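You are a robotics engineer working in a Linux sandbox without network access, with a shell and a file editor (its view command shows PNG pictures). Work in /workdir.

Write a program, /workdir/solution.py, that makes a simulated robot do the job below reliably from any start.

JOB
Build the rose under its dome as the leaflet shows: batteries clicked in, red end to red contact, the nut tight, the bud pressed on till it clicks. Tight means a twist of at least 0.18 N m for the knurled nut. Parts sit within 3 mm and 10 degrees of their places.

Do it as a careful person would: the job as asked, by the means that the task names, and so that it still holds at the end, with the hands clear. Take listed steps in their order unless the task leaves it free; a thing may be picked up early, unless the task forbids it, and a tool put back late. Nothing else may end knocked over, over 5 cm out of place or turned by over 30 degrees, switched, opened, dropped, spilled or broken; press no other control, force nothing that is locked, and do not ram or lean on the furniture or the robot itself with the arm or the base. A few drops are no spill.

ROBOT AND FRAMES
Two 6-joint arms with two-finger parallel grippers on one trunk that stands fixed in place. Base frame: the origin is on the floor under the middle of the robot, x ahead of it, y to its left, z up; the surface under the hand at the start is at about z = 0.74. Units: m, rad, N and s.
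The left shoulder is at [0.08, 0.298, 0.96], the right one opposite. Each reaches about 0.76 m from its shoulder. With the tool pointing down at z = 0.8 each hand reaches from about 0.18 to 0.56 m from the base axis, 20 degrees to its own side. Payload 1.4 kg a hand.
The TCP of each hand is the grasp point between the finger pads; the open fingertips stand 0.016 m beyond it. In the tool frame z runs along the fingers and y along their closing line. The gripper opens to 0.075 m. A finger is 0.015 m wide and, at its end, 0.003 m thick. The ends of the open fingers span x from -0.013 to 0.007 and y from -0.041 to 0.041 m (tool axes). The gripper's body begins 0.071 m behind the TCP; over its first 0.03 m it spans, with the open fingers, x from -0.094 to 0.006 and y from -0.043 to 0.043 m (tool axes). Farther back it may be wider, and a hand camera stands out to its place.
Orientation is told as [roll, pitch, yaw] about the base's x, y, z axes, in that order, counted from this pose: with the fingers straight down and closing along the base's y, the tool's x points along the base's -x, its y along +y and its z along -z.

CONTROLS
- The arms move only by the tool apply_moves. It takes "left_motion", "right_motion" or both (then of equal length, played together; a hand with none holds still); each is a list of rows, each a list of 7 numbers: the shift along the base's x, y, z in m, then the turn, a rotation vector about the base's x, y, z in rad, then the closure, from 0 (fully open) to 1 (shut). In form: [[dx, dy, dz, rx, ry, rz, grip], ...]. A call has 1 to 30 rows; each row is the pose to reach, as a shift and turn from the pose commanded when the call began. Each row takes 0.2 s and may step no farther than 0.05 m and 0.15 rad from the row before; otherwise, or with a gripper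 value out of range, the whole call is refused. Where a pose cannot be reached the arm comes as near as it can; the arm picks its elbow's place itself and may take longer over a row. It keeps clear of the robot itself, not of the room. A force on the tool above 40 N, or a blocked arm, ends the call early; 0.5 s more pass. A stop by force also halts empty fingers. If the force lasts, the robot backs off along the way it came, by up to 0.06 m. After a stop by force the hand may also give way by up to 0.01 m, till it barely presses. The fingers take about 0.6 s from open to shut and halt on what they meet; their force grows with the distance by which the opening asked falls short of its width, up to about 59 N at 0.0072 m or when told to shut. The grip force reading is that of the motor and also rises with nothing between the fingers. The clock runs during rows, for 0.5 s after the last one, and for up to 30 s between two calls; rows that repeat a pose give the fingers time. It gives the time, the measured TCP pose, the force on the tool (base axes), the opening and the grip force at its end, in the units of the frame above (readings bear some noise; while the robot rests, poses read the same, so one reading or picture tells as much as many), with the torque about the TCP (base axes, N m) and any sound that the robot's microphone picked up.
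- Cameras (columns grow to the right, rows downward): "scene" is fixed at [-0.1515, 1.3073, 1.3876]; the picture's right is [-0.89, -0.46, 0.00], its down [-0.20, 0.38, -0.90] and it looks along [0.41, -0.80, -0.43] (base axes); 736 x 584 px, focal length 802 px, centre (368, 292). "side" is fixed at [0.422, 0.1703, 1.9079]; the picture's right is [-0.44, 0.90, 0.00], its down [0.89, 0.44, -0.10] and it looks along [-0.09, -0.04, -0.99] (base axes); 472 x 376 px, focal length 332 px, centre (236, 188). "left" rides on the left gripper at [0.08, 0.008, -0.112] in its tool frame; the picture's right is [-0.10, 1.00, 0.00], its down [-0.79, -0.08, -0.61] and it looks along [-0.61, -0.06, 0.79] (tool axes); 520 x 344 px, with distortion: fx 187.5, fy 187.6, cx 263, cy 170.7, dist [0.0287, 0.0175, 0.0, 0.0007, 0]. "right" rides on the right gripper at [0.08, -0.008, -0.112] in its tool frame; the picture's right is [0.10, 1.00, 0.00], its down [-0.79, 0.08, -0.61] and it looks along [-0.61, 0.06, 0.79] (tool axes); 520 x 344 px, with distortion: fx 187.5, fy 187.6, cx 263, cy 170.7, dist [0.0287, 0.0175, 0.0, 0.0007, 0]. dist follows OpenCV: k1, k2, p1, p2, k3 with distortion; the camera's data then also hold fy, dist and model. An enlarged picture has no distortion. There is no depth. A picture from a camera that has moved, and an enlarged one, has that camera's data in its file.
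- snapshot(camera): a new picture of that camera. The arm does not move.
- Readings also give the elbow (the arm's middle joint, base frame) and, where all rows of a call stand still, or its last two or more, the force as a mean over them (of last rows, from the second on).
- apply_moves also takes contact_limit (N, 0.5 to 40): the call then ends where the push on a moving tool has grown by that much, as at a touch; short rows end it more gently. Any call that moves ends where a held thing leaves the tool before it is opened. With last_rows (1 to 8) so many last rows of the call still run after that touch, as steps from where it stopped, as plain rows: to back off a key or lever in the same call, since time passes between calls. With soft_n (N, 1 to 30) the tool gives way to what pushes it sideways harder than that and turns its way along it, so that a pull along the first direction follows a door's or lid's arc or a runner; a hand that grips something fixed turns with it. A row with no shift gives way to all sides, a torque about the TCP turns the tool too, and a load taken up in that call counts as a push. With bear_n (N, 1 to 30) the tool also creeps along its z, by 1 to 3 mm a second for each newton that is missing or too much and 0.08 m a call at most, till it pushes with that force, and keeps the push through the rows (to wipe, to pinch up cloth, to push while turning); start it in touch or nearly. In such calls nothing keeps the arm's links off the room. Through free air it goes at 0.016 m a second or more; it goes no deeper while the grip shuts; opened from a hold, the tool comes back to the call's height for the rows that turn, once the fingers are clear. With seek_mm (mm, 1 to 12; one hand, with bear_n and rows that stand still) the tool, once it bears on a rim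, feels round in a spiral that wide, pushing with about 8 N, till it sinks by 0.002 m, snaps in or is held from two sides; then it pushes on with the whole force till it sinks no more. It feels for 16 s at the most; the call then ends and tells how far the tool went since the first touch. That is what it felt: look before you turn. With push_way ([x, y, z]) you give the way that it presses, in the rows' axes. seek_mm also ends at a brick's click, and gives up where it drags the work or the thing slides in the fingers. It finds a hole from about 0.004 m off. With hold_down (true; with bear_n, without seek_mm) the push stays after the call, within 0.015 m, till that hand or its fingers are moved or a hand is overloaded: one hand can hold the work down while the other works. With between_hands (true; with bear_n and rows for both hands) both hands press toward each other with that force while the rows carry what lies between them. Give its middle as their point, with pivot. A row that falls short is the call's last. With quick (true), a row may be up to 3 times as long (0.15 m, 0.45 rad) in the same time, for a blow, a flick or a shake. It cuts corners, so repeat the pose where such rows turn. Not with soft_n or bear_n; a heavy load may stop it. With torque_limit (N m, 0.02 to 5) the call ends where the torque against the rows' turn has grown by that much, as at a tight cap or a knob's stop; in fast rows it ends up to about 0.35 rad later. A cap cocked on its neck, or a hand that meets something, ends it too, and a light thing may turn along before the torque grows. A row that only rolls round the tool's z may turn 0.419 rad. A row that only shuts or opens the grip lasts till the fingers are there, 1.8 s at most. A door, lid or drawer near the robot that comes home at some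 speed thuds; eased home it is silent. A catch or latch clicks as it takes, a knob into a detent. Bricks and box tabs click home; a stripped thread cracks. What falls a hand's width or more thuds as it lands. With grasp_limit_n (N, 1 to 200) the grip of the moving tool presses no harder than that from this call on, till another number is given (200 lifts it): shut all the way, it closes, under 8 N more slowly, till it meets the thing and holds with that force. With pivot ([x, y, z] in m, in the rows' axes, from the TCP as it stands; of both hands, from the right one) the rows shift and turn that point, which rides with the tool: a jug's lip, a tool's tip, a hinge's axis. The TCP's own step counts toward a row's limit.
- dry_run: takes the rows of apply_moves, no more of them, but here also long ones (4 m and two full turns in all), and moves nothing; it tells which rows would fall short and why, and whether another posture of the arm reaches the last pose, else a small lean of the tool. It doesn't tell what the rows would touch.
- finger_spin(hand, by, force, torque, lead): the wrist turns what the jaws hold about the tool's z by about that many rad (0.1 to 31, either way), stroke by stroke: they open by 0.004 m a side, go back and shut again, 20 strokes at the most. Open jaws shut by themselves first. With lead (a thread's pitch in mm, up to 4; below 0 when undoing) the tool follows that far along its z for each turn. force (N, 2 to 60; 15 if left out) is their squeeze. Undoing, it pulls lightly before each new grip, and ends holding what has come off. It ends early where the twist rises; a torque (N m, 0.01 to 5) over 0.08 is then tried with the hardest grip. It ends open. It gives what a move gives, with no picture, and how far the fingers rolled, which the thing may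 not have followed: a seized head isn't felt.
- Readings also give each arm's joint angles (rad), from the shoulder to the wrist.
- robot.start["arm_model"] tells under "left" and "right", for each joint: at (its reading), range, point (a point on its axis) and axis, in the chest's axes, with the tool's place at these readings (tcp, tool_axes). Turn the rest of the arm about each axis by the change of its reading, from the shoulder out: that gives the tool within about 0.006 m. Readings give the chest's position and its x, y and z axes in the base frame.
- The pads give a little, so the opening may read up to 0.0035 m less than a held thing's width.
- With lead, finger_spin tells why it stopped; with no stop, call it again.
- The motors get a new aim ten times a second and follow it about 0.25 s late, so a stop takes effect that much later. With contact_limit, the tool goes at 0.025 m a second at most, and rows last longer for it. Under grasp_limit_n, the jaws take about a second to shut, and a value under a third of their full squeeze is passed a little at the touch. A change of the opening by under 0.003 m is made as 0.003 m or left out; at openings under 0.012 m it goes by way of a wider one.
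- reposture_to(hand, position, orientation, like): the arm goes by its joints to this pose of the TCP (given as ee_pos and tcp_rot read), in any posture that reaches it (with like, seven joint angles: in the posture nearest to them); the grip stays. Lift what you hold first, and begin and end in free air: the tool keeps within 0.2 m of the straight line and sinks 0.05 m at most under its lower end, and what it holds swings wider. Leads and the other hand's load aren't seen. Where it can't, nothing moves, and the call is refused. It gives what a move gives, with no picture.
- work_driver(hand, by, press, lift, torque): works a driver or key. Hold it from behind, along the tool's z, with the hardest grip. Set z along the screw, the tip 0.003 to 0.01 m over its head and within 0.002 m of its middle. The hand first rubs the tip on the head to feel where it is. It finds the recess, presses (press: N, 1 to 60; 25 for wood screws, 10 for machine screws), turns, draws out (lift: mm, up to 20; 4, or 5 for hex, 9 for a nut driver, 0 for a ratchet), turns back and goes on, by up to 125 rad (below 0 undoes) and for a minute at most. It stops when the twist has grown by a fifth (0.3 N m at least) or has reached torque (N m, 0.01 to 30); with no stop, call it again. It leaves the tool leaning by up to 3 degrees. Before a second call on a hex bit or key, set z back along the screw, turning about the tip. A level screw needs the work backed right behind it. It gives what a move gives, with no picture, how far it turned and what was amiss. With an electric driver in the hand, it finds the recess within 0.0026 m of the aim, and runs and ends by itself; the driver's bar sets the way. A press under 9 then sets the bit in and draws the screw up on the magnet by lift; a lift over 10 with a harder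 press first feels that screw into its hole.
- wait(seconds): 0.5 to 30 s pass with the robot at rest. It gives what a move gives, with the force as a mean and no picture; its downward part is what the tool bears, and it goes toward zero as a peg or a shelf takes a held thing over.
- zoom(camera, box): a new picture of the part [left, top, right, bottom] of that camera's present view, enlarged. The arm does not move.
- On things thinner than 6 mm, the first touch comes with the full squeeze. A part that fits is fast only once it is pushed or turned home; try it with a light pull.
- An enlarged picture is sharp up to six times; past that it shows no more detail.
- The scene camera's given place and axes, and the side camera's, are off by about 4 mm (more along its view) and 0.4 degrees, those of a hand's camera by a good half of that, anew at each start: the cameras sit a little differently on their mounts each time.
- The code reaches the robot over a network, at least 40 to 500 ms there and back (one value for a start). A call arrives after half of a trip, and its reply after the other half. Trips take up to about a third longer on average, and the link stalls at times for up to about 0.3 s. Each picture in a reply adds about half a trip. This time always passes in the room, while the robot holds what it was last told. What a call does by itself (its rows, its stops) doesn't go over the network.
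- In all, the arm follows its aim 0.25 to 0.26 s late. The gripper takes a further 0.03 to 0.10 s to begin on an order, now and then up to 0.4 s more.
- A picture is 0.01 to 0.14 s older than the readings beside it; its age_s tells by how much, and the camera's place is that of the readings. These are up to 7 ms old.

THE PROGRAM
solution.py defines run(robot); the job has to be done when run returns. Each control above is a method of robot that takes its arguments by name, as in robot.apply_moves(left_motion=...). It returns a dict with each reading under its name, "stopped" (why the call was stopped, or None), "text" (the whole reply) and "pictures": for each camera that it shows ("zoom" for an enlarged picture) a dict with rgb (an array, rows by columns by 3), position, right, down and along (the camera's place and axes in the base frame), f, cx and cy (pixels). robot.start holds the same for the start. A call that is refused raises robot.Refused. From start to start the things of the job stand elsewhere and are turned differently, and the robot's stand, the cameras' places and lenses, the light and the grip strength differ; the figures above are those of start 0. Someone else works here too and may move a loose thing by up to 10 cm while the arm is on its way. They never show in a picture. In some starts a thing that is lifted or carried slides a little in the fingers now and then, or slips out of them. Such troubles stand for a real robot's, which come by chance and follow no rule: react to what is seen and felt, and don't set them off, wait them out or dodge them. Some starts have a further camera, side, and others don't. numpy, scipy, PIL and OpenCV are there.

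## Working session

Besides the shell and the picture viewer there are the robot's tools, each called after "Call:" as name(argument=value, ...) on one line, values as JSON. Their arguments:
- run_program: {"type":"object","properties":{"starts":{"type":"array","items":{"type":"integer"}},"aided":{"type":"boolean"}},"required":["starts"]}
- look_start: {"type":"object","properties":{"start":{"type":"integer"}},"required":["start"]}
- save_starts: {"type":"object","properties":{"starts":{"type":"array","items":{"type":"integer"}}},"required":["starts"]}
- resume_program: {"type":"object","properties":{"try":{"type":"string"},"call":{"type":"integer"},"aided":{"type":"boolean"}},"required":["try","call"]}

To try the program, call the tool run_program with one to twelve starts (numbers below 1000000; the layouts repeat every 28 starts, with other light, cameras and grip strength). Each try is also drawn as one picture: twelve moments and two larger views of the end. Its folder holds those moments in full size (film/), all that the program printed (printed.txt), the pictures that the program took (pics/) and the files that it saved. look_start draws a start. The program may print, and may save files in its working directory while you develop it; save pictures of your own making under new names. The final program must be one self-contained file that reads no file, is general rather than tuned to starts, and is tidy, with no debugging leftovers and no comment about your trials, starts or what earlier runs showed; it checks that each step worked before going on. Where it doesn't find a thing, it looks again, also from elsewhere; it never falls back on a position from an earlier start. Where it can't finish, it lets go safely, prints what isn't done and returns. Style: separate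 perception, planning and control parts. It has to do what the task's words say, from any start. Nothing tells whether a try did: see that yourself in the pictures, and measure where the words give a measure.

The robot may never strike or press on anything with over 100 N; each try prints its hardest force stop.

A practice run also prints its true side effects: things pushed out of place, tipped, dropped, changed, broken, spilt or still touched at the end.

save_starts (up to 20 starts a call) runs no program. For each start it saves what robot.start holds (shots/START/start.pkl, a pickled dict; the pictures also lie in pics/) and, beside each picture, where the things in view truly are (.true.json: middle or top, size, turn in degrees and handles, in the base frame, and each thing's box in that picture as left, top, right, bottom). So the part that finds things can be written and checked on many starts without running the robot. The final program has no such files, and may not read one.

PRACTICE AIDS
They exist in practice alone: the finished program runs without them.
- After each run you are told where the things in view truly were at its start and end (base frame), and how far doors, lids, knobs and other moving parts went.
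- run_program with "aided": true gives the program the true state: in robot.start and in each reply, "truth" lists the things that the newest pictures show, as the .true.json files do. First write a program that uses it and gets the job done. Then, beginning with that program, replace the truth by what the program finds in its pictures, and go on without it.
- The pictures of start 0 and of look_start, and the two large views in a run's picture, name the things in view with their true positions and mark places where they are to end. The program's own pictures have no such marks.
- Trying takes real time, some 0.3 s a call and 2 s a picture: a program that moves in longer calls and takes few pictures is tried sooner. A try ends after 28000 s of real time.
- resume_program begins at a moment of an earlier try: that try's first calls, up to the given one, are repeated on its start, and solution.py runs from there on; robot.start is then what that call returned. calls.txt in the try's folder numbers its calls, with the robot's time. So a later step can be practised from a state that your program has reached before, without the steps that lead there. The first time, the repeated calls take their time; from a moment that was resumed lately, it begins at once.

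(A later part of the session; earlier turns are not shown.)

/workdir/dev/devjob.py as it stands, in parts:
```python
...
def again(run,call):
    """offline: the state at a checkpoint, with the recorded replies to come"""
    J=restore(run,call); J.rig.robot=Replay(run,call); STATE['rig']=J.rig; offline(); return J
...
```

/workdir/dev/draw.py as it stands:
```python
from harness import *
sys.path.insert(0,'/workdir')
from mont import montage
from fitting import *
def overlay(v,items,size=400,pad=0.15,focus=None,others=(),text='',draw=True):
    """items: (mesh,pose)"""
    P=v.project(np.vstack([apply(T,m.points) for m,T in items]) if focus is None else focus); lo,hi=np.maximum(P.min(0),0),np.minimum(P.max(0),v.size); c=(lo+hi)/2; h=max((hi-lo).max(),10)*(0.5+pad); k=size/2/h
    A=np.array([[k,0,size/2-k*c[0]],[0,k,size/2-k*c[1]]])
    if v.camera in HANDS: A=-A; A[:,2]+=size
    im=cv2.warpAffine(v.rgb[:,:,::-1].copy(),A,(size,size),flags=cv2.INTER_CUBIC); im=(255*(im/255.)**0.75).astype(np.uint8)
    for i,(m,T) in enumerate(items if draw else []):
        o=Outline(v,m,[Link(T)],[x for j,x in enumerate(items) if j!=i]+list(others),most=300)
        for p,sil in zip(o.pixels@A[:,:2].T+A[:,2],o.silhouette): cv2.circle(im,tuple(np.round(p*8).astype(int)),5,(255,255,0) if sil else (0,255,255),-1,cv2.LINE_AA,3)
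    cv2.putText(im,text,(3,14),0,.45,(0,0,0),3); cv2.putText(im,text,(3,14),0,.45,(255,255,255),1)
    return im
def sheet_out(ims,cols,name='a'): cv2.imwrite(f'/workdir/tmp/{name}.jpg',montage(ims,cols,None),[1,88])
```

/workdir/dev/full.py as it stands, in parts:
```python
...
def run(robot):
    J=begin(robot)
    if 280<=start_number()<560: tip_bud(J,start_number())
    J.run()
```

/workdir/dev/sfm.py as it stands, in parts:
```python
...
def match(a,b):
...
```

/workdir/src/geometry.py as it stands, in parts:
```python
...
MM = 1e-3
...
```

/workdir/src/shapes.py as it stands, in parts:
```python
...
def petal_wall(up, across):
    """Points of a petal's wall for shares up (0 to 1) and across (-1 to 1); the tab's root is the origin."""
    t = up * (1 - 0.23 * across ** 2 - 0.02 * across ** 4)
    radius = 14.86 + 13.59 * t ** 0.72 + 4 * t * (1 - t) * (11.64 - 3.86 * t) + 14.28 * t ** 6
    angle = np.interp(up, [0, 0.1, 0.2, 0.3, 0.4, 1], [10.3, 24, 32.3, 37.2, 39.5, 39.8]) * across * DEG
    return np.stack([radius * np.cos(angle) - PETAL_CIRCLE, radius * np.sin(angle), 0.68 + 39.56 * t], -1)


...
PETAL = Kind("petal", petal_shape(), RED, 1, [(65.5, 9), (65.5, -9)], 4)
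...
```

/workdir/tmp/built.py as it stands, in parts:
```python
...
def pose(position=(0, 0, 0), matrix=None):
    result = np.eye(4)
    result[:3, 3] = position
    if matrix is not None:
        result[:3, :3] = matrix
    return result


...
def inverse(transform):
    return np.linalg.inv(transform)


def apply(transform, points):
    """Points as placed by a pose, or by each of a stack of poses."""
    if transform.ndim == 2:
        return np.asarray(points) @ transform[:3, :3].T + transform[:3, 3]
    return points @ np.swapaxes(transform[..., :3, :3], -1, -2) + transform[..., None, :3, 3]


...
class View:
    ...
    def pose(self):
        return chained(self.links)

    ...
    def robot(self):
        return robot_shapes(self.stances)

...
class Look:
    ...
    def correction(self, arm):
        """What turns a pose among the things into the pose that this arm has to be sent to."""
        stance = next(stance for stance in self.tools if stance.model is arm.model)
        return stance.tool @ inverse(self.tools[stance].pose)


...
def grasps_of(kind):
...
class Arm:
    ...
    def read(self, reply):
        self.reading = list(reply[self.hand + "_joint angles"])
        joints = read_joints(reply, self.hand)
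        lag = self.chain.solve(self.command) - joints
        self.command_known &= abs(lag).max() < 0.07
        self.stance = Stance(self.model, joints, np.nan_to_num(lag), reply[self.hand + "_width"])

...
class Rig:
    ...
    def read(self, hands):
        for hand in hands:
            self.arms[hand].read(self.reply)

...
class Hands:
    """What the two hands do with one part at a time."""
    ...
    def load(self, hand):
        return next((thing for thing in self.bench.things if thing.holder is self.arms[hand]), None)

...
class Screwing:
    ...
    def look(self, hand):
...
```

```bash
cd /workdir; cat src/sight.py src/scout.py | grep -v '^import\|^from'
```

```text
# ----------------------------------------------------------------------------
# Close looks: parts, what they go into and the hands, all fitted to the same pictures.
# ----------------------------------------------------------------------------
WIDE = (5 * MM, 2.5 * MM, 1.3 * MM, 0.8 * MM)
CERTAIN, LIKELY, POSSIBLE = 0.68, 0.52, 0.42
STANDING = spread([2 * MM, 2 * MM, 0.3 * MM], [3e-3, 3e-3, 2 * DEG])
ADRIFT = spread([8 * MM, 8 * MM, 0.3 * MM], [3e-3, 3e-3, 2 * DEG])
SLIDES = 12 * MM * np.array([0 * UP, X_AXIS, -X_AXIS, Y_AXIS, -Y_AXIS])
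SEATED = spread([0.25 * MM, 0.25 * MM, 0.4 * MM], [1.2 * DEG, 1.2 * DEG, 2.5 * DEG])


def loose(kind, shift=4 * MM, angle=8 * DEG):
    return free_link(kind, np.eye(4), shift, angle).covariance


def built_doubts(thing):
    """The doubts about a built-in part and all that carries it."""
    return {thing: STANDING} if thing.holder is None else {**built_doubts(thing.holder), thing: SEATED}


def neighbour_doubts(bench, holder, spot):
    """The doubts about what carries a part, and about the other parts that it carries near this spot."""
    return {**built_doubts(holder), **{thing: SEATED for thing in bench.things
                                       if thing.holder is holder and np.linalg.norm(thing.middle - spot) < 0.035}}


def marks_on(thing, below=np.inf):
    """A few points spread over a thing, up to this height over its lowest."""
    points = apply(thing.pose, thing.kind.mesh.scatter(4 * MM)[0])
    points = points[points[:, 2] < points[:, 2].min() + below]
    return points[::len(points) // 30 + 1]


def swung(thing):
    """Poses in the hand to which a part may have swung between the fingertips."""
    tips = pose((FINGERTIP - 4 * MM) * UP)
    return [tips @ at(pitch=angle) @ inverse(tips) @ thing.local for angle in ((4, -4, 9, -9) if thing.kind is DOME else (12, -12))]


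def box(centre, radius):
    return centre + radius * np.vstack([np.eye(3), -np.eye(3)])


def hole_spin(view, base):
    """The angle by which the dark, square hole in the base's post shows turned against the base's pose; 0 if it is unclear."""
    across = np.arange(-6, 6.1, 0.25)
    cells = np.ravel(across[:, None] + 1j * across)
    points = apply(base.pose, np.column_stack([cells.real, cells.imag, np.full(len(cells), POST_TOP)]) * MM)
    light = view.sample(view.project(points)[None])[0].sum(1)
    hole, face = np.median(light[abs(cells) < 2]), np.median(light[abs(abs(cells) - 5.5) < 0.5])
    dark = cells[(light < (hole + face) / 2) & (abs(cells) < 5.8)]
    if hole > 0.75 * face or not 0.75 < len(dark) * 0.25 ** 2 / 6.5 ** 2 < 1.3:
        return 0.0
    corners = (dark - dark.mean()) ** 4
    note("hole %.2f %.2f %.2f" % (hole / face, len(dark) / 16 / 42.25, abs(corners.sum()) / abs(corners).sum()))  # dev
    return np.angle(-corners.sum()) / 4 * (abs(corners.sum()) > 0.25 * abs(corners).sum())


class Look:
    """The outcome of a fit; nothing changes until it is adopted."""

    def __init__(self, fit, links, tools):
        self.fit, self.links, self.tools = fit, links, tools

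    def agreement(self, *things):
        shares, counts = np.transpose([self.fit.agreement(self.links[thing]) for thing in things])
        return shares @ counts / max(counts.sum(), 25)

    def misplaced(self, thing):
        """Whether the things that were fitted beside this one should show, but do not."""
        others = [other for other in self.links if other is not thing]
        return sum(self.fit.agreement(self.links[other])[1] for other in others) > 60 and self.agreement(*others) < 0.35

    def adopt(self):
        for thing, link in self.links.items():
            thing.local = link.pose
        return self

    def correction(self, arm):
        """What turns a pose among the things into the pose that this arm has to be sent to."""
        stance = next(stance for stance in self.tools if stance.model is arm.model)
        return stance.tool @ inverse(self.tools[stance].pose)


class Sight:
    def __init__(self, rig, cameras, bench):
        self.rig, self.cameras, self.bench = rig, cameras, bench

    def eye(self, camera):
        return self.cameras.lens(camera).pose[:3, 3]

    def worth(self, lens, marks, eyes, stances):
        """How much a camera adds to the views of these marks that were had from these other places."""
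        middle = marks.mean(0)
        way = lens.pose[:3, 3] - middle
        clear = lens.inside(lens.project(marks), 8) & (way @ lens.pose[:3, 2] < 0)
        if not clear.any():
            return 0.0
        others = [thing.shape for thing in self.bench.things if np.linalg.norm(thing.middle - middle) > 0.03]
        clear &= ~meets(lens, marks, others + robot_shapes(stances), 5 * MM)[0]
        crossing = min((np.linalg.norm(np.cross(unit(way), unit(eye - middle))) for eye in eyes), default=1)
        return min(1, lens.focal * SHARPEST_ZOOM * MM / np.linalg.norm(way) / 2.5) * clear.mean() * crossing

    def witnesses(self, main, marks):
        """The other cameras with their worth, the best first."""
        worths = {camera: self.worth(self.cameras.lens(camera), marks, [self.eye(main)], self.rig.stances())
                  for camera in self.cameras.lenses if camera != main}
        return sorted(worths.items(), key=lambda entry: -entry[1])

    def worth_from(self, hand, joints, marks, eyes):
        """The worth that this hand's camera would have at another posture."""
        model = self.rig.arms[hand].model
        stances = {**self.rig.stances(), hand: Stance(model, joints - model.values[model.ZERO], np.zeros(6), 0.02)}
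        lens = copy.copy(self.cameras.lens(hand))
        lens.links = [Link(model.forward(joints) @ model.camera_in_tool)]
        return self.worth(lens, marks, eyes, stances)

    def pictures(self, main, marks, points, more=1):
        """Enlarged pictures that hold these points, from the main camera and those that add most on the marks."""
        cameras = [main] + [camera for camera, worth in self.witnesses(main, marks)[:more] if worth > 0.12]
        views = [self.cameras.enlarge(camera, points) for camera in cameras]
        return [view for view in views if view]

    def examine(self, views, doubts, reaches=WIDE, guesses=None):
        """Fits these things, each within its doubt of where it is on its holder, or of a guess at that."""
        tools = self.cameras.calibration.place(views)
        links = {thing: Link((guesses or {}).get(thing, thing.local), doubt) for thing, doubt in doubts.items()}

        def chain(holder, view):
            if holder is None:
                return []
            if not isinstance(holder, Thing):
                return [tools[view.stances[holder.hand]]]
            return chain(holder.holder, view) + [links.get(holder) or Link(holder.local)]

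        middle = np.mean([thing.middle for thing in doubts], 0)
        sightings = [(view, thing.kind.mesh, chain(thing, view)) for view in views for thing in doubts]
        sightings += [(view, fingers_shape(stance.width), [tools[stance]]) for view in views for stance in view.stances.values()
                      if np.linalg.norm(stance.tool[:3, 3] - middle) < 0.25]
        scenery = {view: self.bench.scenery(middle, *doubts) + robot_shapes(view.stances, False) for view in views}
        return Look(Fit(sightings, scenery.get).solve(reaches), links, tools)

    def anchor(self, views, doubts):
        """As examine; if the base, with what is built on it, has slid, it is followed."""
        look, base = self.examine(views, doubts), next((thing for thing in doubts if thing.kind is BASE), None)
        built = [thing for thing in doubts if thing is base or thing.holder in doubts]
        if base and look.agreement(*built) < LIKELY:
            for shift in SLIDES:
                wide = self.examine(views, {**doubts, base: ADRIFT}, (12 * MM, 8 * MM, *WIDE), {base: shifted(base.local, shift)})
                note("slid?", shift, "%.2f %.2f" % (look.agreement(*built), wide.agreement(*built)), wide.links[base].pose[:3, 3] - base.local[:3, 3])  # dev
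                if wide.agreement(*built) > max(LIKELY, look.agreement(*built) + 0.15):
                    base.local = wide.links[base].pose
                    return self.examine(views, doubts)
        return look

    def locate(self, views, thing, doubts, guesses=()):
        """As anchor; if the thing is not surely where it is expected, these guesses and the poses near it are tried."""

        def trials():
            yield from guesses
            if thing.kind in (CALYX, LARGE_RING, SMALL_RING):
                yield from (thing.local @ at(yaw=quarter * 90 / thing.kind.symmetry) for quarter in (2, 1, -1))
            holder = thing.pose @ inverse(thing.local)
            for found in itertools.islice(nearby_poses(thing.kind, thing.pose, views, self.bench.scenery(thing.middle, thing)), 5):
                yield inverse(holder) @ found

        best = self.anchor(views, doubts)
        merit = best.agreement(thing) + 0.04
        for guess in trials() if merit < CERTAIN + 0.04 else ():
            look = self.examine(views, {**doubts, thing: loose(thing.kind)}, WIDE, {thing: guess})
            if look.agreement(thing) > merit:
                best, merit = look, look.agreement(thing)
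                if merit > CERTAIN + 0.08:
                    break
        return best

# ----------------------------------------------------------------------------
# Noticing that things have moved, and finding them again.
# ----------------------------------------------------------------------------
STRAY = 0.14


class Scout:
    def __init__(self, hands):
        self.hands, self.rig, self.bench, self.sight = hands, hands.rig, hands.bench, hands.sight
        self.cameras, self.shown = self.sight.cameras, {}

    def colour_shares(self, view, thing):
        """How surely each point on a thing shows in its own colour; nan where it is hidden."""
        mesh = thing.kind.mesh
        points, faces = mesh.scatter(max(3 * MM, mesh.radius / 20))
        solid = mesh.colours[faces] != GLASS
        points, colours = apply(thing.pose, points[solid]), mesh.colours[faces[solid]]
        clear = view.shows(points) & ~meets(view, points, [other.shape for other in self.bench.things], 3 * MM)[0]
        shares = view.palette(view.sample(view.project(points)[None])[0])[np.arange(len(points)), colours]
        return np.where(clear, shares, np.nan)

    def moved_things(self):
        """The loose things that have lost their colour in a fixed camera's picture since they last showed in it."""
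        view, moved = self.cameras.take("scene"), []
        for thing in self.bench.things:
            if thing.holder is None and thing.kind is not LEAFLET:
                shares = self.colour_shares(view, thing)
                place, before = self.shown.get(thing, (thing.middle, shares))
                if np.linalg.norm(place - thing.middle) > 4 * MM:
                    place, before = thing.middle, shares
                both = np.isfinite(shares + before)
                if before[both].sum() > max(4, 0.2 * np.nansum(before)) and shares[both].sum() < 0.55 * before[both].sum():
                    note("moved", thing.kind.name, "%.1f %.1f" % (before[both].sum(), shares[both].sum()))  # dev
                    moved.append(thing)
                self.shown[thing] = place, np.where(np.isfinite(shares), shares, before)
        return moved

    def empty_hands(self):
        return [hand for hand in HANDS if not self.hands.load(hand)]

    def views_round(self, marks, points, count):
        """Pictures of these points from so many lookouts of each empty hand, and from the fixed cameras."""
        views = []
        for hand in self.empty_hands():
            self.hands.rise(hand)
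            self.hands.park(hand)
        for hand in self.empty_hands():
            for _ in range(count):
                if self.hands.post(hand, marks, [view.pose[:3, 3] for view in views], -0.1):
                    views += filter(None, [self.cameras.enlarge(hand, points)])
            self.hands.park(hand)
        return views + list(filter(None, [self.cameras.enlarge(camera, points) for camera in self.cameras.fixed]))

    def views_of_bench(self, swing):
        """The first round of pictures again, with the arms swung aside by this angle."""
        views = []
        for hand in self.empty_hands():
            for posture in SURVEY_POSTURES + swing * np.eye(6)[0]:
                if self.hands.travel(hand, posture):
                    views += self.cameras.beyond_fingers(hand)
            self.hands.park(hand)
        return views + [view for camera in self.cameras.fixed for view in self.cameras.tiles(camera, BENCH, 2.6)]

    def take_in(self, views, low, high, lost=None):
        """Brings the bench up to date with what these views show of a stretch of it."""
        bench, bases = self.bench, self.bench.of(BASE)
        self.cameras.calibration.pin(views)
        before = list(bench.things)
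        bench.drop_unseen(views, low, high, lost)
        chart = Chart(views, low, high)
        bench.find_flat_things(chart)
        bench.find_tall_things(chart)
        bench.find_small_parts(chart)
        for thing in bench.of(BASE) + bench.of(CALYX):
            if thing not in before:
                thing.pose = spun_to_marks(thing.kind, thing.pose, best_views(views, thing.middle, thing.kind.mesh.radius, 8))
        for old in bases:
            for new in bench.of(BASE):
                old.pose = new.pose
                bench.things.remove(new)
            bench.things.append(old)
        for thing in bench.things:  # dev
            if thing not in before:  # dev
                note("found", thing.kind.name, "%.2f" % thing.agreement, thing.middle, thing.kind.unrest(thing.pose) / DEG + 1)  # dev

    def views_of_base(self):
        base = self.bench.of(BASE)[0]
        return self.views_round(marks_on(base) + 0.02 * UP, np.vstack([box(base.middle, 0.09), base.middle + 0.14 * UP]), 3)

    def search_base(self, kind):
        if self.bench.of(BASE) and kind is not DOME:
            middle, views = self.bench.of(BASE)[0].middle[:2], self.views_of_base()
            self.cameras.calibration.pin(views)
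            self.bench.find_on_base(kind, Chart(views, middle - 0.09, middle + 0.09))
            for thing in self.bench.of(kind):  # dev
                note("on base?", thing.kind.name, "%.2f" % thing.agreement, thing.middle)  # dev

    def search(self, kind, lost=None, in_seat=bool):
        """Looks round where a thing was lost, over the whole bench, in its seat and on the base; tells whether none is lacking.

        The bench goes first, since a part is easily mistaken among the rose's own.
        """
        if lost:
            spot = np.r_[lost.middle[:2], TABLE_HEIGHT + 0.01]
            marks = spot + np.stack(np.meshgrid(*[np.linspace(-0.07, 0.07, 5)] * 2, [0]), -1).reshape(-1, 3)
            reach = STRAY + (kind.mesh.radius if kind in UPRIGHT else 0)
            points = np.vstack([box(spot, reach)[[0, 1, 3, 4]], spot + 2 * kind.mesh.middle])
            self.take_in(self.views_round(marks, points, 3), spot[:2] - reach, spot[:2] + reach, lost)
        for swing in (0.0, 0.15):
            if self.bench.lacks(kind):
                self.take_in(self.views_of_bench(swing), BENCH_LOW, BENCH_HIGH)
            if self.bench.lacks(kind) and not in_seat():
                self.search_base(kind)
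        return not self.bench.lacks(kind)

    def lies_elsewhere(self, thing):
        """Whether one more loose thing of a built-in part's kind turns up, and not in that part's place."""
        self.bench.things.remove(thing)
        try:
            self.search(thing.kind, thing)
        finally:
            self.bench.things = [other for other in self.bench.things
                                 if other.kind is not thing.kind or np.linalg.norm(other.middle - thing.middle) > 4 * MM] + [thing]
        return len(self.bench.of(thing.kind)) > thing.kind.count
```

```bash
cd /workdir; cat > dev/t7.py <<'E'
import glob,re,collections,numpy as np
rows=[]
for f in sorted(glob.glob('runs/03[1-9]_*/notes.txt')+glob.glob('runs/04*/notes.txt')):
    L=open(f).read().split('\n')
    for i,l in enumerate(L):
        m=re.match(r'\[(\d+)\] PLAN \w+ (petal|leaf) (\w+) (\S+) (\S+) w (\S+) (makeshift )?None',l)
        if not m: continue
        nxt=[]
        for k in L[i+1:]:
            if 'PLAN' in k or '=====' in k: break
            nxt.append(k)
        sh=[k for k in nxt if ' shut ' in k]
        if not sh: continue
        at=[k for k in nxt if 'at grasp' in k]
        first=nxt.index(sh[0]); out='miss' if 'missed' in nxt[first+1] else 'lost' if any('TROUBLE' in k and ('left the tool' in k or 'not where' in k) for k in nxt) else 'ok'
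        w=float(m[6]); cls=('mk ' if m[7] else 'pr ')+m[2]+(' thin' if w<3.95 else ' 4.0' if w<4.05 else ' <6' if w<6 else ' <20' if w<20 else ' wide')
        rows.append((cls,out,f.split('/')[1],m[1],w,float(m[5]),at[0].split('elbow')[1] if 'elbow' in at[0] else ''))
C=collections.defaultdict(collections.Counter)
for r in rows: C[r[0]][r[1]]+=1
for k in sorted(C): print(k,dict(C[k]))
print([ (r[2][:3]+'_'+r[2][9:],r[1],r[5],r[6]) for r in rows if r[0]=='mk petal wide' and r[1]!='ok'])
E
python3 dev/t7.py; grep -c dragged runs/0[34]*/notes.txt | grep -v ':0'; python3 - <<'E'
import json,glob,numpy as np
for s in range(28):
    seen={}
    for f in glob.glob(f'/workdir/shots/{s}/pics/*.true.json'):
        d=json.load(open(f)); d=d if isinstance(d,list) else d.get('things',d)
        for t in d:
            p=t.get('middle'); 
            if p and 'petal' in t['name'] or 'leaf' in t['name'] and 'leaflet' not in t['name']: seen[tuple(np.round(p,2))]=t
    far=[(t['name'][:7],np.round(t['middle'][:2],2).tolist(),round(min(np.hypot(t['middle'][0]-.06,t['middle'][1]-y) for y in (.3,-.3)),3)) for t in seen.values()]
    print(s,[x[1:] for x in far if x[2]>.62])
E
```

```text
mk leaf <20 {'ok': 8}
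mk leaf wide {'ok': 3}
mk petal <20 {'ok': 2, 'miss': 1}
mk petal <6 {'ok': 23, 'miss': 8, 'lost': 1}
mk petal thin {'lost': 3, 'ok': 28, 'miss': 10}
mk petal wide {'ok': 35, 'lost': 2}
pr leaf <20 {'ok': 201, 'lost': 2, 'miss': 2}
pr petal 4.0 {'ok': 173, 'miss': 19, 'lost': 2}
pr petal wide {'ok': 30, 'lost': 1, 'miss': 1}
[('035_87', 'lost', 41.8, ' 0.86'), ('044_84', 'lost', 45.4, ' 0.99')]
runs/030_start18/notes.txt:2
runs/030_start4/notes.txt:1
runs/033_start34/notes.txt:3
runs/034_start44/notes.txt:1
runs/035_start87/notes.txt:1
runs/041_start62/notes.txt:2
runs/045_start90/notes.txt:4
runs/045_start97/notes.txt:2Traceback (most recent call last):
  File "<stdin>", line 8, in <module>
    return _wrapfunc(a, 'round', decimals=decimals, out=out)
    return _wrapit(obj, method, *args, **kwds)
    result = getattr(arr, method)(*args, **kwds)
TypeError: unsupported operand type(s) for *: 'NoneType' and 'float'
```

```bash
cd /workdir; python3 - <<'E'
import json,glob,numpy as np
for s in range(28):
    seen={}
    for f in glob.glob(f'/workdir/shots/{s}/pics/*.true.json'):
        d=json.load(open(f)); d=d if isinstance(d,list) else d.get('things',d)
        for t in d:
            p=t.get('middle'); 
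            if p and ('petal' in t['name'] or 'leaf' in t['name'] and 'leaflet' not in t['name']): seen[tuple(np.round(p,2))]=t
    far=[(t['name'][:7],np.round(t['middle'][:2],2).tolist(),float(round(min(np.hypot(t['middle'][0]-.06,t['middle'][1]-y) for y in (.3,-.3)),3))) for t in seen.values()]
    print(s,[(x[0][0],*x[1],x[2]) for x in far if x[2]>.64])
E
cat dev/fake.py | head -120; cat dev/sweep.sh; cat dev/smoke.sh
```

```text
0 []
1 []
2 []
3 []
4 []
5 []
6 []
7 []
8 []
9 []
10 []
11 []
12 []
13 []
14 []
15 []
16 []
17 []
18 []
19 []
20 []
21 []
22 []
23 []
24 []
25 []
26 []
27 []
"""dev: a kinematic stand-in for the robot, to find slips of the pen"""
from devjob import *
import devjob
class Fake:
    class Refused(Exception): pass
    def __init__(s,H):
        s.H=H; s.n=0; s.t=0.; s.cmd={h:a.command.copy() for h,a in H.arms.items()}; s.w={h:a.width for h,a in H.arms.items()}; s.pics=0; s.start=None
    def reply(s,**k):
        s.n+=1; r={'t':s.t,'text':'','stopped':None,**k}
        for h in HANDS:
            T=s.cmd[h]; q=CHAINS[h].solve(T); assert np.isfinite(q).all(),'unreachable'
            r.update({h+'_ee_pos':T[:3,3].tolist(),h+'_tcp_rot':Rotation.from_matrix(T[:3,:3]@TOOL_DOWN).as_euler('xyz').tolist(),h+'_joint angles':np.insert(q,2,0).tolist(),h+'_width':s.w[h],h+'_grip_force':0,h+'_force':[0,0,0],h+'_torque':[0,0,0]})
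        return r
    def apply_moves(s,**kw):
        for h in HANDS:
            rows=kw.get(h+'_motion')
            if rows:
                R=np.array(rows); assert len(R)<=30 and np.isfinite(R).all(); P=np.array([nudged(s.cmd[h],r[:6]) for r in np.vstack([np.zeros(7),R])])
                k=3 if kw.get('quick') else 1
                assert np.linalg.norm(np.diff(P[:,:3,3],axis=0),axis=1).max()<=.05*k,'step'
                if turn_angles(P[1:],P[:-1]).max()>.15*k: print('turn',turn_angles(P[1:],P[:-1]).max())
                s.cmd[h]=P[-1]; s.w[h]=(1-R[-1,6])*.075 if R[-1,6]<1 else (s.w[h] if s.H.load(h) else getattr(s,'want',0)); n=len(R)
        s.t+=.2*n+.7; return s.reply()
    def reposture_to(s,**kw): return s.reply()
    def picture(s,camera):
        s.pics+=1; s.t+=.4; return {**s.P[camera],'rgb':np.full_like(s.P[camera]['rgb'],120)}
    def snapshot(s,camera): return s.reply(pictures={camera:s.picture(camera)})
    def zoom(s,camera,box): return s.reply(pictures={'zoom':s.picture(camera)})
def fake(run,fresh=False):
    os.makedirs(f'/workdir/tmp/fake/{run}/looks',exist_ok=True); os.chdir(f'/workdir/tmp/fake/{run}'); f=f'/workdir/tmp/lay/J{run}.pkl'
    if fresh or not os.path.exists(f):
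        R=Replay(run); J=Job(R); J.rig.robot=None; pickle.dump((J,R.start['pictures']),open(f,'wb'))
    J,P=pickle.load(open(f,'rb')); F=Fake(J.hands); F.P=P; J.rig.robot=F; STATE['rig']=J.rig; open('notes.txt','w')
    Look.agreement=lambda s,*t:.9; Look.misplaced=lambda s,t:False; devjob.show=lambda *a:None; devjob.save=lambda *a:None
    import control
    if control.SAG.any(): control.FRICTION*=1e-3; control.FRICTION_BY_LOAD*=0; control.SAG*=0; control.SAG_BY_LOAD*=0; control.JOINT_STIFFNESS*=100
    import fitter; fitter.snap=lambda rig,*a:setattr(rig,'clicked',True); Screwing.run=lambda s:note('stroke',s.best_stroke()[2]/DEG+1) or True; Scout.moved_things=lambda s:[]
    def take2(s,hand,thing,grasp): s.rig.robot.want=grasp.width; s.rig.shut(hand); return True
    Hands.take=take2
    def examine(s,views,doubts,reaches=None,guesses=None):
        class F: sightings=[]
        return Look(F,{t:Link(t.local) for t in doubts},{st:Link(st.tool) for st in s.rig.stances().values()})
    Sight.examine=examine; Sight.pictures=lambda *a:[]
    return J
if __name__=='__main__':
    for run in sys.argv[1:]:
        t=time.time(); J=fake(run); job.TRIES=2; J.run(); print(run,'%.0fs'%(time.time()-t),'robot %.0fs'%J.rig.robot.t); J.rig.robot=None; pickle.dump(J,open('stuck.pkl','wb'))
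#!/bin/bash
cd /workdir/dev; export OMP_NUM_THREADS=1
L="${@:-$(cat runs.txt)}"
echo $L | tr ' ' '\n' | xargs -P2 -I{} sh -c 'timeout 900 python3 fake.py {} > ../tmp/fake/{}.out 2>&1'
for r in $L; do grep -v "stands under" ../tmp/fake/$r.out | grep -v 'Not done' | uniq | tail -4 | cut -c1-120; done
#!/bin/bash
# replays a recorded survey with fresh code, then dry-runs the whole job
cd /workdir/dev; export OMP_NUM_THREADS=1
rm -f ../tmp/lay/J011_start0.pkl; timeout 500 ./sweep.sh 011_start0 011_start1; python3 build.py ../tmp/built.py
```

```bash
cd /workdir; ls shots | head -40 | tr '\n' ' '; ls shots/6 shots/6/*/ | head -20; cat dev/runs.txt; ls tmp/lay | head -40 | tr '\n' ' '; f=$(find shots/6 -name '*.true.json' | head -1); head -c 600 $f
```

```text
0 1 10 11 12 13 14 15 16 17 18 19 2 20 21 22 23 24 25 26 27 3 4 5 6 7 8 9 shots/6:
pics
start.pkl

shots/6/pics/:
000_left.json
000_left.png
000_left.true.json
000_right.json
000_right.png
000_right.true.json
000_scene.json
000_scene.png
000_scene.true.json
000_side.json
000_side.png
000_side.true.json
011_start0 011_start1 024_start2 012_start3 024_start4 025_start5 025_start6 012_start7 012_start8 026_start9 026_start10 012_start11 027_start13 012_start14 012_start15 027_start16 027_start17 027_start18 028_start19 028_start20 028_start21 028_start22 029_start23 029_start24 029_start25 029_start26
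J011_start0.pkl J011_start1.pkl J012_start11.pkl J012_start14.pkl J012_start15.pkl J012_start3.pkl J012_start7.pkl J012_start8.pkl J024_start2.pkl J024_start4.pkl J025_start5.pkl J025_start6.pkl J026_start10.pkl J026_start9.pkl J027_start13.pkl J027_start16.pkl J027_start17.pkl J027_start18.pkl J028_start19.pkl J028_start20.pkl J028_start21.pkl J028_start22.pkl J029_start23.pkl J029_start24.pkl J029_start25.pkl J029_start26.pkl J033_start35.pkl J033_start37.pkl J035_start39.pkl J036_start45.pkl J036_start47.pkl {"time_s": 0.0, "things": [{"name": "dome base", "centre": [0.482, -0.109, 0.767], "size": [0.152, 0.152, 0.054], "yaw": -82.0, "tilt": 0, "foot_top_z": [0.74, 0.794], "box": [232, 217, 295, 279]}, {"name": "battery cover", "centre": [0.343, -0.411, 0.747], "size": [0.112, 0.112, 0.014], "yaw": -113.0, "tilt": 0, "foot_top_z": [0.74, 0.754], "box": [326, 341, 375, 376]}, {"name": "rose stem", "centre": [0.484, 0.027, 0.799], "size": [0.006, 0.006, 0.112], "yaw": -85.0, "tilt": 0, "foot_top_z": [0.743, 0.855], "box": [214, 202, 219, 222]}, {"name": "rose leaf", "centre": [0.286, 0.209, 0.745], 
```

```bash
cd /workdir; python3 - <<'E'
import json,glob,numpy as np
for s in range(28):
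    seen={}
    for f in glob.glob(f'/workdir/shots/{s}/pics/*.true.json'):
        for t in json.load(open(f))['things']:
            p=t.get('centre'); 
            if p and ('petal' in t['name'] or 'rose leaf' in t['name']): seen[tuple(np.round(p,2))]=t
    far=[(t['name'][:7],np.round(t['centre'][:2],2).tolist(),float(round(min(np.hypot(t['centre'][0]-.06,t['centre'][1]-y) for y in (.3,-.3)),3))) for t in seen.values()]
    print(s,[(x[0][0],*x[1],x[2]) for x in far if x[2]>.64],end=' | ')
E
grep -v '^import\|^from' src/collision.py | head -80; grep -v '^import\|^from' src/bench.py | head -110
```

```text
0 [] | 1 [] | 2 [('l', 0.66, 0.05, 0.652)] | 3 [('o', 0.72, 0.04, 0.706), ('l', 0.72, 0.28, 0.659)] | 4 [('o', 0.72, 0.06, 0.701)] | 5 [('o', 0.68, 0.06, 0.669)] | 6 [('o', 0.77, 0.15, 0.724), ('o', 0.73, 0.26, 0.668), ('o', 0.75, 0.03, 0.742)] | 7 [('o', 0.75, 0.43, 0.705)] | 8 [] | 9 [('o', 0.69, -0.05, 0.679), ('s', 0.65, 0.05, 0.646)] | 10 [('o', 0.72, 0.11, 0.682)] | 11 [('o', 0.78, 0.29, 0.725)] | 12 [('o', 0.67, 0.01, 0.675)] | 13 [('o', 0.76, 0.19, 0.711)] | 14 [('o', 0.74, 0.28, 0.678)] | 15 [] | 16 [] | 17 [] | 18 [('s', 0.66, 0.04, 0.656)] | 19 [('o', 0.71, 0.03, 0.705), ('o', 0.7, 0.14, 0.663)] | 20 [] | 21 [] | 22 [] | 23 [('o', 0.7, 0.33, 0.646)] | 24 [] | 25 [('o', 0.68, -0.07, 0.667)] | 26 [('l', 0.64, -0.03, 0.641)] | 27 [('o', 0.75, 0.12, 0.714)] | 
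# ----------------------------------------------------------------------------
# Clearances and paths. Moving bodies are points with a pad round each.
# ----------------------------------------------------------------------------
FAR = 0.04
OTHER_BENCH = Mesh(block((150, 790, 740), (900, 1100, 830), UNKNOWN))


def padded(mesh, gap, pad):
    points = mesh.scatter(gap)[0]
    return np.column_stack([points, np.full(len(points), pad)])


def moved(transform, balls):
    points = apply(transform, balls[:, :3])
    return np.concatenate([points, np.broadcast_to(balls[:, 3:], (*points.shape[:-1], 1))], -1)


@lru_cache(256)
def hand_balls(width, fine=True):
    """The gripper at this opening; fine shows the fingertips closely."""
    fingers = padded(fingers_shape(0.004), 7 * MM, 3.5 * MM)
    if fine:
        tips = padded(fingers_shape(0.004), 1.8 * MM, 0.3 * MM)
        fingers = np.vstack([fingers[fingers[:, 2] < -12 * MM], tips[tips[:, 2] > -12 * MM]])
    fingers[:, 1] += np.sign(fingers[:, 1]) * (width - 0.004) / 2
    return np.vstack([fingers, padded(PALM, 14 * MM, 8 * MM)])


LINK_BALLS = [padded(link, 30 * MM, 18 * MM) for link in ARM_LINKS]


def arm_balls(model, joints, width, load=None, fine=True, first=1):
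    """The links from the first one on, the gripper and its load, for one posture or a stack of them."""
    poses = link_poses(model, joints)
    hand = hand_balls(round(width, 3), fine)
    groups = [*LINK_BALLS, hand if load is None else np.vstack([hand, load])]
    return np.concatenate([moved(poses[..., index, :, :], groups[index]) for index in range(first, 5)], -2)


def load_balls(kind, in_hand):
    gap = max(5 * MM, kind.mesh.radius / 8)
    return moved(in_hand, padded(kind.mesh, gap, gap / 2))


def surface(mesh, transform):
    return apply(transform, mesh.scatter(np.clip(np.sqrt(mesh.areas.sum()) / 100, 1.6 * MM, 12 * MM))[0])


class Obstacles:
    """Points to keep clear of, over the table."""

    def __init__(self, clouds):
        self.tree = cKDTree(np.vstack(clouds), balanced_tree=False, compact_nodes=False)

    @classmethod
    def of(cls, shapes, *clouds):
        return cls([surface(*shape) for shape in [*shapes, (STAND, np.eye(4)), (OTHER_BENCH, np.eye(4))]] + list(clouds))

    def room(self, balls, within=FAR):
        """The least clearance of each set of balls, if it is less than within."""
        distances = self.tree.query(balls[..., :3], distance_upper_bound=within + balls[..., 3].max())[0]
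        return np.minimum((distances - balls[..., 3]).min(-1), within)


def table_room(balls):
    return (balls[..., 2] - balls[..., 3] * 0.6).min(-1) - TABLE_HEIGHT


def own_room(model, joints, balls):
    """Clearance between these balls of the hand and its own upper arm and shoulder."""
    poses = link_poses(model, joints)
    local = apply(inverse(poses[..., 1, :, :]), balls[..., :3])
    local[..., 2] -= np.clip(local[..., 2], -0.05, UPPER_ARM)
    return (np.linalg.norm(local, axis=-1) - balls[..., 3]).min(-1) - 0.06


class Router:
    """Finds ways for one arm between postures, in true joint angles."""


# ----------------------------------------------------------------------------
# What lies where on the bench.
# ----------------------------------------------------------------------------
BENCH_LOW, BENCH_HIGH = (0.14, -0.76), (0.88, 0.92)
ROUND, SLIGHT, ANY = [0], np.arange(-45, 46, 3) * DEG, np.arange(0, 180, 5) * DEG
# kind, its colours, the height at which they are looked for, the yaws to try
FLAT_THINGS = [(BASE, [BROWN, DARK, BRASS], 22, ROUND), (COVER, [OLIVE], 4, ROUND), (TRAY, [RED], 12, ANY),
               (NEAR_BOARD, [WOOD], 12, SLIGHT), (FAR_BOARD, [WOOD], 12, SLIGHT), (CRADLE, [WOOD], 12, ANY)]
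SMALL_PARTS = {RED: [BATTERY, PETAL, LARGE_RING, SMALL_RING], GREEN: [LEAF, CALYX], PINK: [BUD], BRASS: [NUT]}
PART_HEIGHTS, BASE_LEVELS = [4, 12, 22, 34], [12, 32, 115]
UPRIGHT = [kind for kind, *_ in FLAT_THINGS] + [DOME]
SURE = 0.66


class Thing:
    """Something on the bench, in a hand or on another thing; agreement is how well pictures bore its outline out.

    A part that is built in has a place: where it belongs in the base's frame, and may have been heard to click.
    The failures are the tool poses at which picking it up has not worked, and the misfits the hands and tool poses
    with which it did not go in; the stages are the poses in which it was set down.
    """

    place, clicked, failures, misfits, stages = np.eye(4), False, (), (), ()

    def __init__(self, kind, transform, agreement=1.0):
        self.kind, self.holder, self.local, self.agreement = kind, None, transform, agreement

    @property
    def pose(self):
        return self.local if self.holder is None else self.holder.pose @ self.local

    @pose.setter
    def pose(self, transform):
        self.local = transform if self.holder is None else inverse(self.holder.pose) @ transform

    def put_on(self, holder, transform):
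        self.holder = holder
        self.pose = transform

    @property
    def shape(self):
        return self.kind.mesh, self.pose

    @property
    def points(self):
        return apply(self.pose, self.kind.mesh.points)

    @property
    def middle(self):
        return apply(self.pose, self.kind.mesh.middle)

    @property
    def top(self):
        points = self.points
        return points[points[:, 2] > points[:, 2].max() - 2 * MM].mean(0) * (1, 1, 0) + points[:, 2].max() * UP


def least_agreement(kind):
    return 0.22 if kind is DOME else 0.42


def unlikeliness(kind, transform, scenery):
    """How much it counts against a pose of a part that it hangs in the air, leans or coincides with another part."""
    return (40 * max(0, hovering(kind, transform, scenery) - 2.5 * MM) + 0.04 * min(kind.unrest(transform), 2.5)
            + max(0, overlap(kind, transform, scenery) - 0.25))


def upright_link(transform):
    return Link(transform, spread([10 * MM, 10 * MM, 0.2 * MM], [1e-3, 1e-3, 10 * DEG]))


class Bench:
    """The table top and the things found on it."""

    def __init__(self, things=(), corners=None):
        self.things, self.corners = list(things), corners

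    def of(self, kind):
        return [thing for thing in self.things if thing.kind is kind]

    def loose(self, kind):
        return [thing for thing in self.of(kind) if thing.holder is None]

    def without(self, *things):
        return Bench([thing for thing in self.things if thing not in things], self.corners)

    def lacks(self, kind):
        return len(self.of(kind)) < kind.count

    def scenery(self, spot, *without):
        """The shapes that may hide, or show behind, something at this spot."""
        return [thing.shape for thing in self.things if thing not in without
                and np.linalg.norm(thing.middle - spot) < thing.kind.mesh.radius + 0.15]

    def free_cells(self, chart, kinds):
        """The cells over the table that nothing of these kinds covers."""
        free = chart.under(self.corners)
        for thing in self.things:
            if thing.kind in kinds and thing.holder is None:
                free &= ~chart.under(thing.points, 16 * MM if thing.kind is TRAY else 4 * MM)
        return free

    def find_table(self, chart):
        bare = cv2.morphologyEx(np.uint8(chart.shares([TABLE], [0]) > 0.5), cv2.MORPH_OPEN, np.ones((3, 3), np.uint8))
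        _, labels, sizes, _ = cv2.connectedComponentsWithStats(bare)
        cells = chart.grid[labels == 1 + sizes[1:, cv2.CC_STAT_AREA].argmax()]
        self.corners = cv2.convexHull(np.float32(cells[:, :2]))[:, 0]

    def find_leaflet(self, features, views):
```

```bash
cd /workdir; cat > dev/t7.py <<'E'
from devjob import *
np.set_printoptions(precision=1,suppress=True,linewidth=200)
for r in PETAL.rests:
    W=apply(r,petal_wall(np.linspace(0,1,11)[:,None],np.linspace(-1,1,9)).reshape(-1,3)*MM).reshape(11,9,3)*1e3
    print('middle',apply(r,PETAL.mesh.middle)*1e3,'tab',apply(r,np.array([[0,0,0],[0,0,-12*MM]]))*1e3)
    print('spine',W[:,4,[0,2]].T); print('side',W[:,8].T); print('end',W[-1,4:].T)
E
cd dev; python3 t7.py; grep -n -A28 '^class Kind' ../src/shapes.py; grep -n -A25 'def pinch' ../src/grasps.py | head -5
```

```text
middle [18.8  2.2  4.2] tab [[  0.    0.   10.9]
 [-10.9   0.    5.9]]
spine [[ 1.4  7.7 13.2 18.1 22.7 26.8 30.8 34.6 38.7 43.3 48.8]
 [ 9.5  5.2  2.7  1.4  1.   1.4  2.3  3.3  4.   3.5  0.9]]
side [[ 1.1  5.   8.2 11.1 14.2 17.3 20.4 23.3 26.2 29.  31.9]
 [ 2.9  8.9 13.8 17.5 20.  21.3 22.3 23.  23.4 23.8 24.3]
 [10.1  8.8  9.   9.6 10.1 10.3 10.8 11.5 12.4 13.3 14.2]]
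end [[48.8 47.2 43.5 38.3 31.9]
 [ 4.7 11.6 17.1 21.1 24.3]
 [ 0.9  3.   6.8 10.9 14.2]]
middle [18.8 -2.2  4.2] tab [[  0.    0.   10.9]
 [-10.9   0.    5.9]]
spine [[ 1.4  7.7 13.2 18.1 22.7 26.8 30.8 34.6 38.7 43.3 48.8]
 [ 9.5  5.2  2.7  1.4  1.   1.4  2.3  3.3  4.   3.5  0.9]]
side [[ 1.5  6.1  9.8 13.3 16.6 19.9 23.1 26.1 29.  31.8 34.8]
 [ 2.4  7.2 11.5 14.8 16.9 17.9 18.5 19.  19.3 19.6 20. ]
 [ 9.4  6.4  5.3  4.9  4.8  4.6  4.9  5.4  6.2  7.1  7.8]]
end [[48.8 48.1 45.3 40.7 34.8]
 [-4.7  2.7  9.5 15.2 20. ]
 [ 0.9  1.   3.   5.6  7.8]]
129:class Kind:
130-    """A sort of thing: its shape, its main colour, its symmetry about z (0 for round) and how it tends to lie."""
131-
132-    def __init__(self, name, mesh, colour, symmetry=1, rests=((0, 0),), count=1):
133-        self.name, self.mesh, self.colour, self.symmetry, self.count = name, mesh, colour, symmetry, count
134-        self.rests = [at(pitch=pitch) @ at(yaw=spin) for pitch, spin in rests]
135-        for rest in self.rests:
136-            rest[2, 3] = -apply(rest, mesh.points)[:, 2].min()
137-        self.footprint = max(np.linalg.norm(((mesh.points - mesh.middle) @ rest[:2, :3].T), axis=1).max() for rest in self.rests)
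138-        count = symmetry if 0 < symmetry < 5 and symmetry != 3 else 24
139-        self.turns = np.array([at(yaw=360 * k / count) for k in range(count)])
140-
141-    def unrest(self, transform):
142-        """The angle by which a pose leans from the nearest way in which this kind tends to lie."""
143-        if self.symmetry == 1:
144-            return min(np.arccos(np.clip(rest[2, :3] @ transform[2, :3], -1, 1)) for rest in self.rests)
145-        return min(abs(np.arccos(rest[2, 2]) - np.arccos(np.clip(transform[2, 2], -1, 1))) for rest in self.rests)
146-
147-
148-BASE = Kind("base", base_shape(), BROWN)
149-BATTERY = Kind("battery", battery_shape(), RED, 0, [(90, 0)], 2)
150-COVER = Kind("cover", Mesh(lathe([(8.6, 0), (56, 0), (56, 4), (17, 4), (15, 14), (8.6, 14)], OLIVE, 40, True)), OLIVE, 0)
151-NUT = Kind("nut", Mesh(lathe([(8.4, 0), (15.5, 0), (15.5, 8.4), (14.5, 9.4), (8.4, 9.4)], BRASS, 32, True)), BRASS, 0)
152-STEM = Kind("stem", stem_shape(), GREEN, 4, [(90, 0)])
153-LEAF = Kind("leaf", leaf_shape(), GREEN, 1, [(21, 0), (23.5, 28), (23.5, -28)], 3)
154-CALYX = Kind("calyx", calyx_shape(), GREEN, 4)
155-PETAL = Kind("petal", petal_shape(), RED, 1, [(65.5, 9), (65.5, -9)], 4)
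156-LARGE_RING = Kind("large ring", ring_shape(5, 41.6, 25.5, 46.1, 2.95, 0.26), RED, 5)
157-SMALL_RING = Kind("small ring", ring_shape(3, 36.6, 17.5, 76.8, 1.45, 0.09), RED, 3)
47:def pinch(centre, closing, approach, depth):
48-    """The tool pose with the fingertips this many millimetres beyond a point."""
49-    return pose(np.asarray(centre) * MM, frame(approach, closing)) @ at(0.45 * depth - 0.9, 0, depth - FINGERTIP / MM)
50-
51-
```

```bash
cd /workdir; cat dev/harness.py | head -90; nproc; free -m | head -2; grep -n 'def pin\|def place' -A22 src/calibration.py | head -70
```

```text
"""dev: record and replay"""
import sys; sys.path.insert(0,'/workdir/src')
import pickle,time,os,glob,cv2,traceback
import numpy as np
np.set_printoptions(precision=4,suppress=True,linewidth=200)
import copyreg,shapes,colours
copyreg.pickle(shapes.Kind,lambda k:k.name.upper().replace(' ','_'))
copyreg.pickle(colours.Palette,lambda p:(colours.Palette,(p.tint,)))
def strip(r): return {k:({c:{a:b for a,b in p.items() if a!='rgb'} for c,p in v.items()} if k=='pictures' else v) for k,v in r.items()}
class Recorder:
    def __init__(s,robot,first=0):
        s.r=robot; s.start=robot.start; s.Refused=robot.Refused; s.n=first; s.t=0; s.f=open('replies.pkl','wb'); pickle.dump((first,'start',{},strip(robot.start)),s.f)
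    def __getattr__(s,name):
        if name.startswith('__'): raise AttributeError(name)
        def call(**kw):
            try: r=getattr(s.r,name)(**kw)
            except s.Refused as e:
                s.n+=1; pickle.dump((s.n,name,kw,{'refused':str(e)}),s.f); s.f.flush(); raise
            s.n+=1; s.t=r.get('t',s.t); pickle.dump((s.n,name,kw,strip(r)),s.f); s.f.flush(); return r
        return call
def records(run):
    out=[]
    with open(f'{run}/replies.pkl','rb') as f:
        while True:
            try: out.append(pickle.load(f))
            except EOFError: return out
def path_of(run): return run if run.startswith('/') else sorted(glob.glob(f'/workdir/runs/{run}*'))[-1]
def picture_files(run,log):
    calls=[n for n,name,kw,r in log[1:] if r.get('pictures')]
    files=sorted((f for f in glob.glob(run+'/pics/*.png') if not os.path.basename(f).startswith('000_')),key=lambda f:int(os.path.basename(f).split('_')[0]))
    if len(files)!=len(calls): print('pictures',len(files),'calls',len(calls))
    return dict(zip(calls[::-1],files[::-1]))
class End(BaseException): pass
class Replay:
    class Refused(Exception): pass
    def __init__(s,run,after=None):
        s.t=0; s.run=path_of(run); s.log=records(s.run); s.files=picture_files(s.run,s.log); s.i=0 if after is None else after-s.log[0][0]; s.n=s.log[s.i][0]; s.start=s.full(s.log[s.i]); s.base=s.log[0][0]
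    def full(s,rec):
        n,name,kw,r=rec
        for c,p in (r.get('pictures') or {}).items():
            f=s.files.get(n,f'{s.run}/pics/000_{c}.png')
            if os.path.exists(f): r={**r,'pictures':{**r['pictures'],c:{**p,'rgb':cv2.imread(f)[:,:,::-1].copy()}}}
        return r
    def __getattr__(s,name):
        if name.startswith('__'): raise AttributeError(name)
        def call(**kw):
            s.i+=1
            if s.i>=len(s.log): raise End('end of record')
            rec=s.log[s.i]; s.n=rec[0]
            if rec[1]!=name or rec[2].get('camera')!=kw.get('camera'): raise End(f'call {rec[0]}: recorded {rec[1]} {rec[2].get("camera")}, asked {name} {kw.get("camera")}')
            if 'refused' in rec[3]: raise s.Refused(rec[3]['refused'])
            return s.full(rec)
        return call
2
               total        used        free      shared  buff/cache   available
Mem:            3984         409        3450          13         420        3575
39:    def place(self, views):
40-        """Hangs the views on their true poses as far as known; gives the tool link for each stance."""
41-        stances = {stance for view in views for stance in view.stances.values()}
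42-        tools, stands = {stance: self.tool_link(stance) for stance in stances}, {}
43-        for view in views:
44-            if view.camera in HANDS:
45-                view.links = [tools[view.stances[view.camera]], Link(self.arms[view.camera].camera_in_tool)]
46-            else:
47-                stand = Link(nudged(view.given, self.fixed.get(view.camera, np.zeros(6))), spread(0.7 * MM, 7e-4))
48-                view.links = [stands.setdefault(view.camera, stand)]
49-        return tools
50-
51:    def pin(self, views):
52-        """Hangs the views rigidly on their poses as far as known."""
53-        self.place(views)
54-        for view in views:
55-            view.links = [Link(view.pose)]
56-            view.forget()
57-
58-    def level(self, bench):
59-        """Moves the arms and cameras as one, so that what was found at this pose lies at the origin."""
60-        back = inverse(bench)
61-        for arm in self.arms.values():
62-            foot = pose(arm.chain.foot)
63-            arm.values[arm.FOOT] = difference(back @ arm.foot @ foot, foot)
64-        for view in {view.camera: view for view in self.views if view.camera not in HANDS}.values():
65-            self.fixed[view.camera] = difference(back @ nudged(view.given, self.fixed[view.camera]), view.given)
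66-        self.points = apply(back, self.points)
67-
68-    def seat_camera(self, hand, views):
69-        """Finds the hand's camera against its own fingers."""
70-        arm = self.arms[hand]
71-        seat = Link(arm.mount, arm.doubt[arm.SEAT, arm.SEAT].copy())
72-        for view in views:
73-            view.links = [seat]
```

```bash
cd /workdir; cat > dev/t7.py <<'E'
from devjob import *
import devjob
devjob.show=lambda *a:None
out=[]
plain_pick,plain_take,plain_drag=Hands.pick,Hands.take,Hands.drag
S={}
def pick(s,thing,move,look,*a): S['look']=look; S['move']=move; S['c']=look.correction(s.arms[move.hand]); return plain_pick(s,thing,move,look,*a)
def take(s,hand,thing,grasp):
    arm=s.arms[hand]; tool=inverse(S['c'])@arm.pose; w=arm.width; n=s.rig.robot.n; ok=plain_take(s,hand,thing,grasp)
    if thing.kind is PETAL and thing.holder is None and grasp not in grasps_of(PETAL) and grasp.width<.02: out.append((f'{RUN[9:]}:{n} {ok}',tool,w,thing.pose.copy()))
    return ok
def drag(s,thing,move,look,shift): out.append((f'{RUN[9:]}:{s.rig.robot.n} drag',move.tool,0.,thing.pose.copy())); return plain_drag(s,thing,move,look,shift)
Hands.pick,Hands.take,Hands.drag=pick,take,drag
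RUN=sys.argv[1]
J=again(RUN,int(sys.argv[2]))
try: J.run()
except End as e: print(e)
pickle.dump(out,open(f'../tmp/pinch_{RUN}.pkl','wb')); print([o[0] for o in out])
E
cd dev; export OMP_NUM_THREADS=1; (timeout 550 python3 t7.py 045_start90 505 | tail -1 &  timeout 550 python3 t7.py 045_start97 568 | tail -1; wait)
```

```text
['90:514 True', '90:565 False', '90:594 False', '90:605 True', '90:652 drag', '90:764 drag', '90:816 drag', '90:843 drag', '90:852 False']Traceback (most recent call last):
  File "/workdir/dev/t7.py", line 15, in <module>
    J=again(RUN,int(sys.argv[2]))
  File "/workdir/dev/devjob.py", line 53, in again
    J=restore(run,call); J.rig.robot=Replay(run,call); STATE['rig']=J.rig; offline(); return J
                                                                           ~~~~~~~^^
  File "/workdir/dev/devjob.py", line 50, in offline
    for f in glob.glob('/workdir/tmp/off/looks/*')+glob.glob('/workdir/tmp/off/ck*'): os.remove(f)
                                                                                      ~~~~~~~~~^^^
FileNotFoundError: [Errno 2] No such file or directory: '/workdir/tmp/off/looks/1075_016_1.jpg'
```

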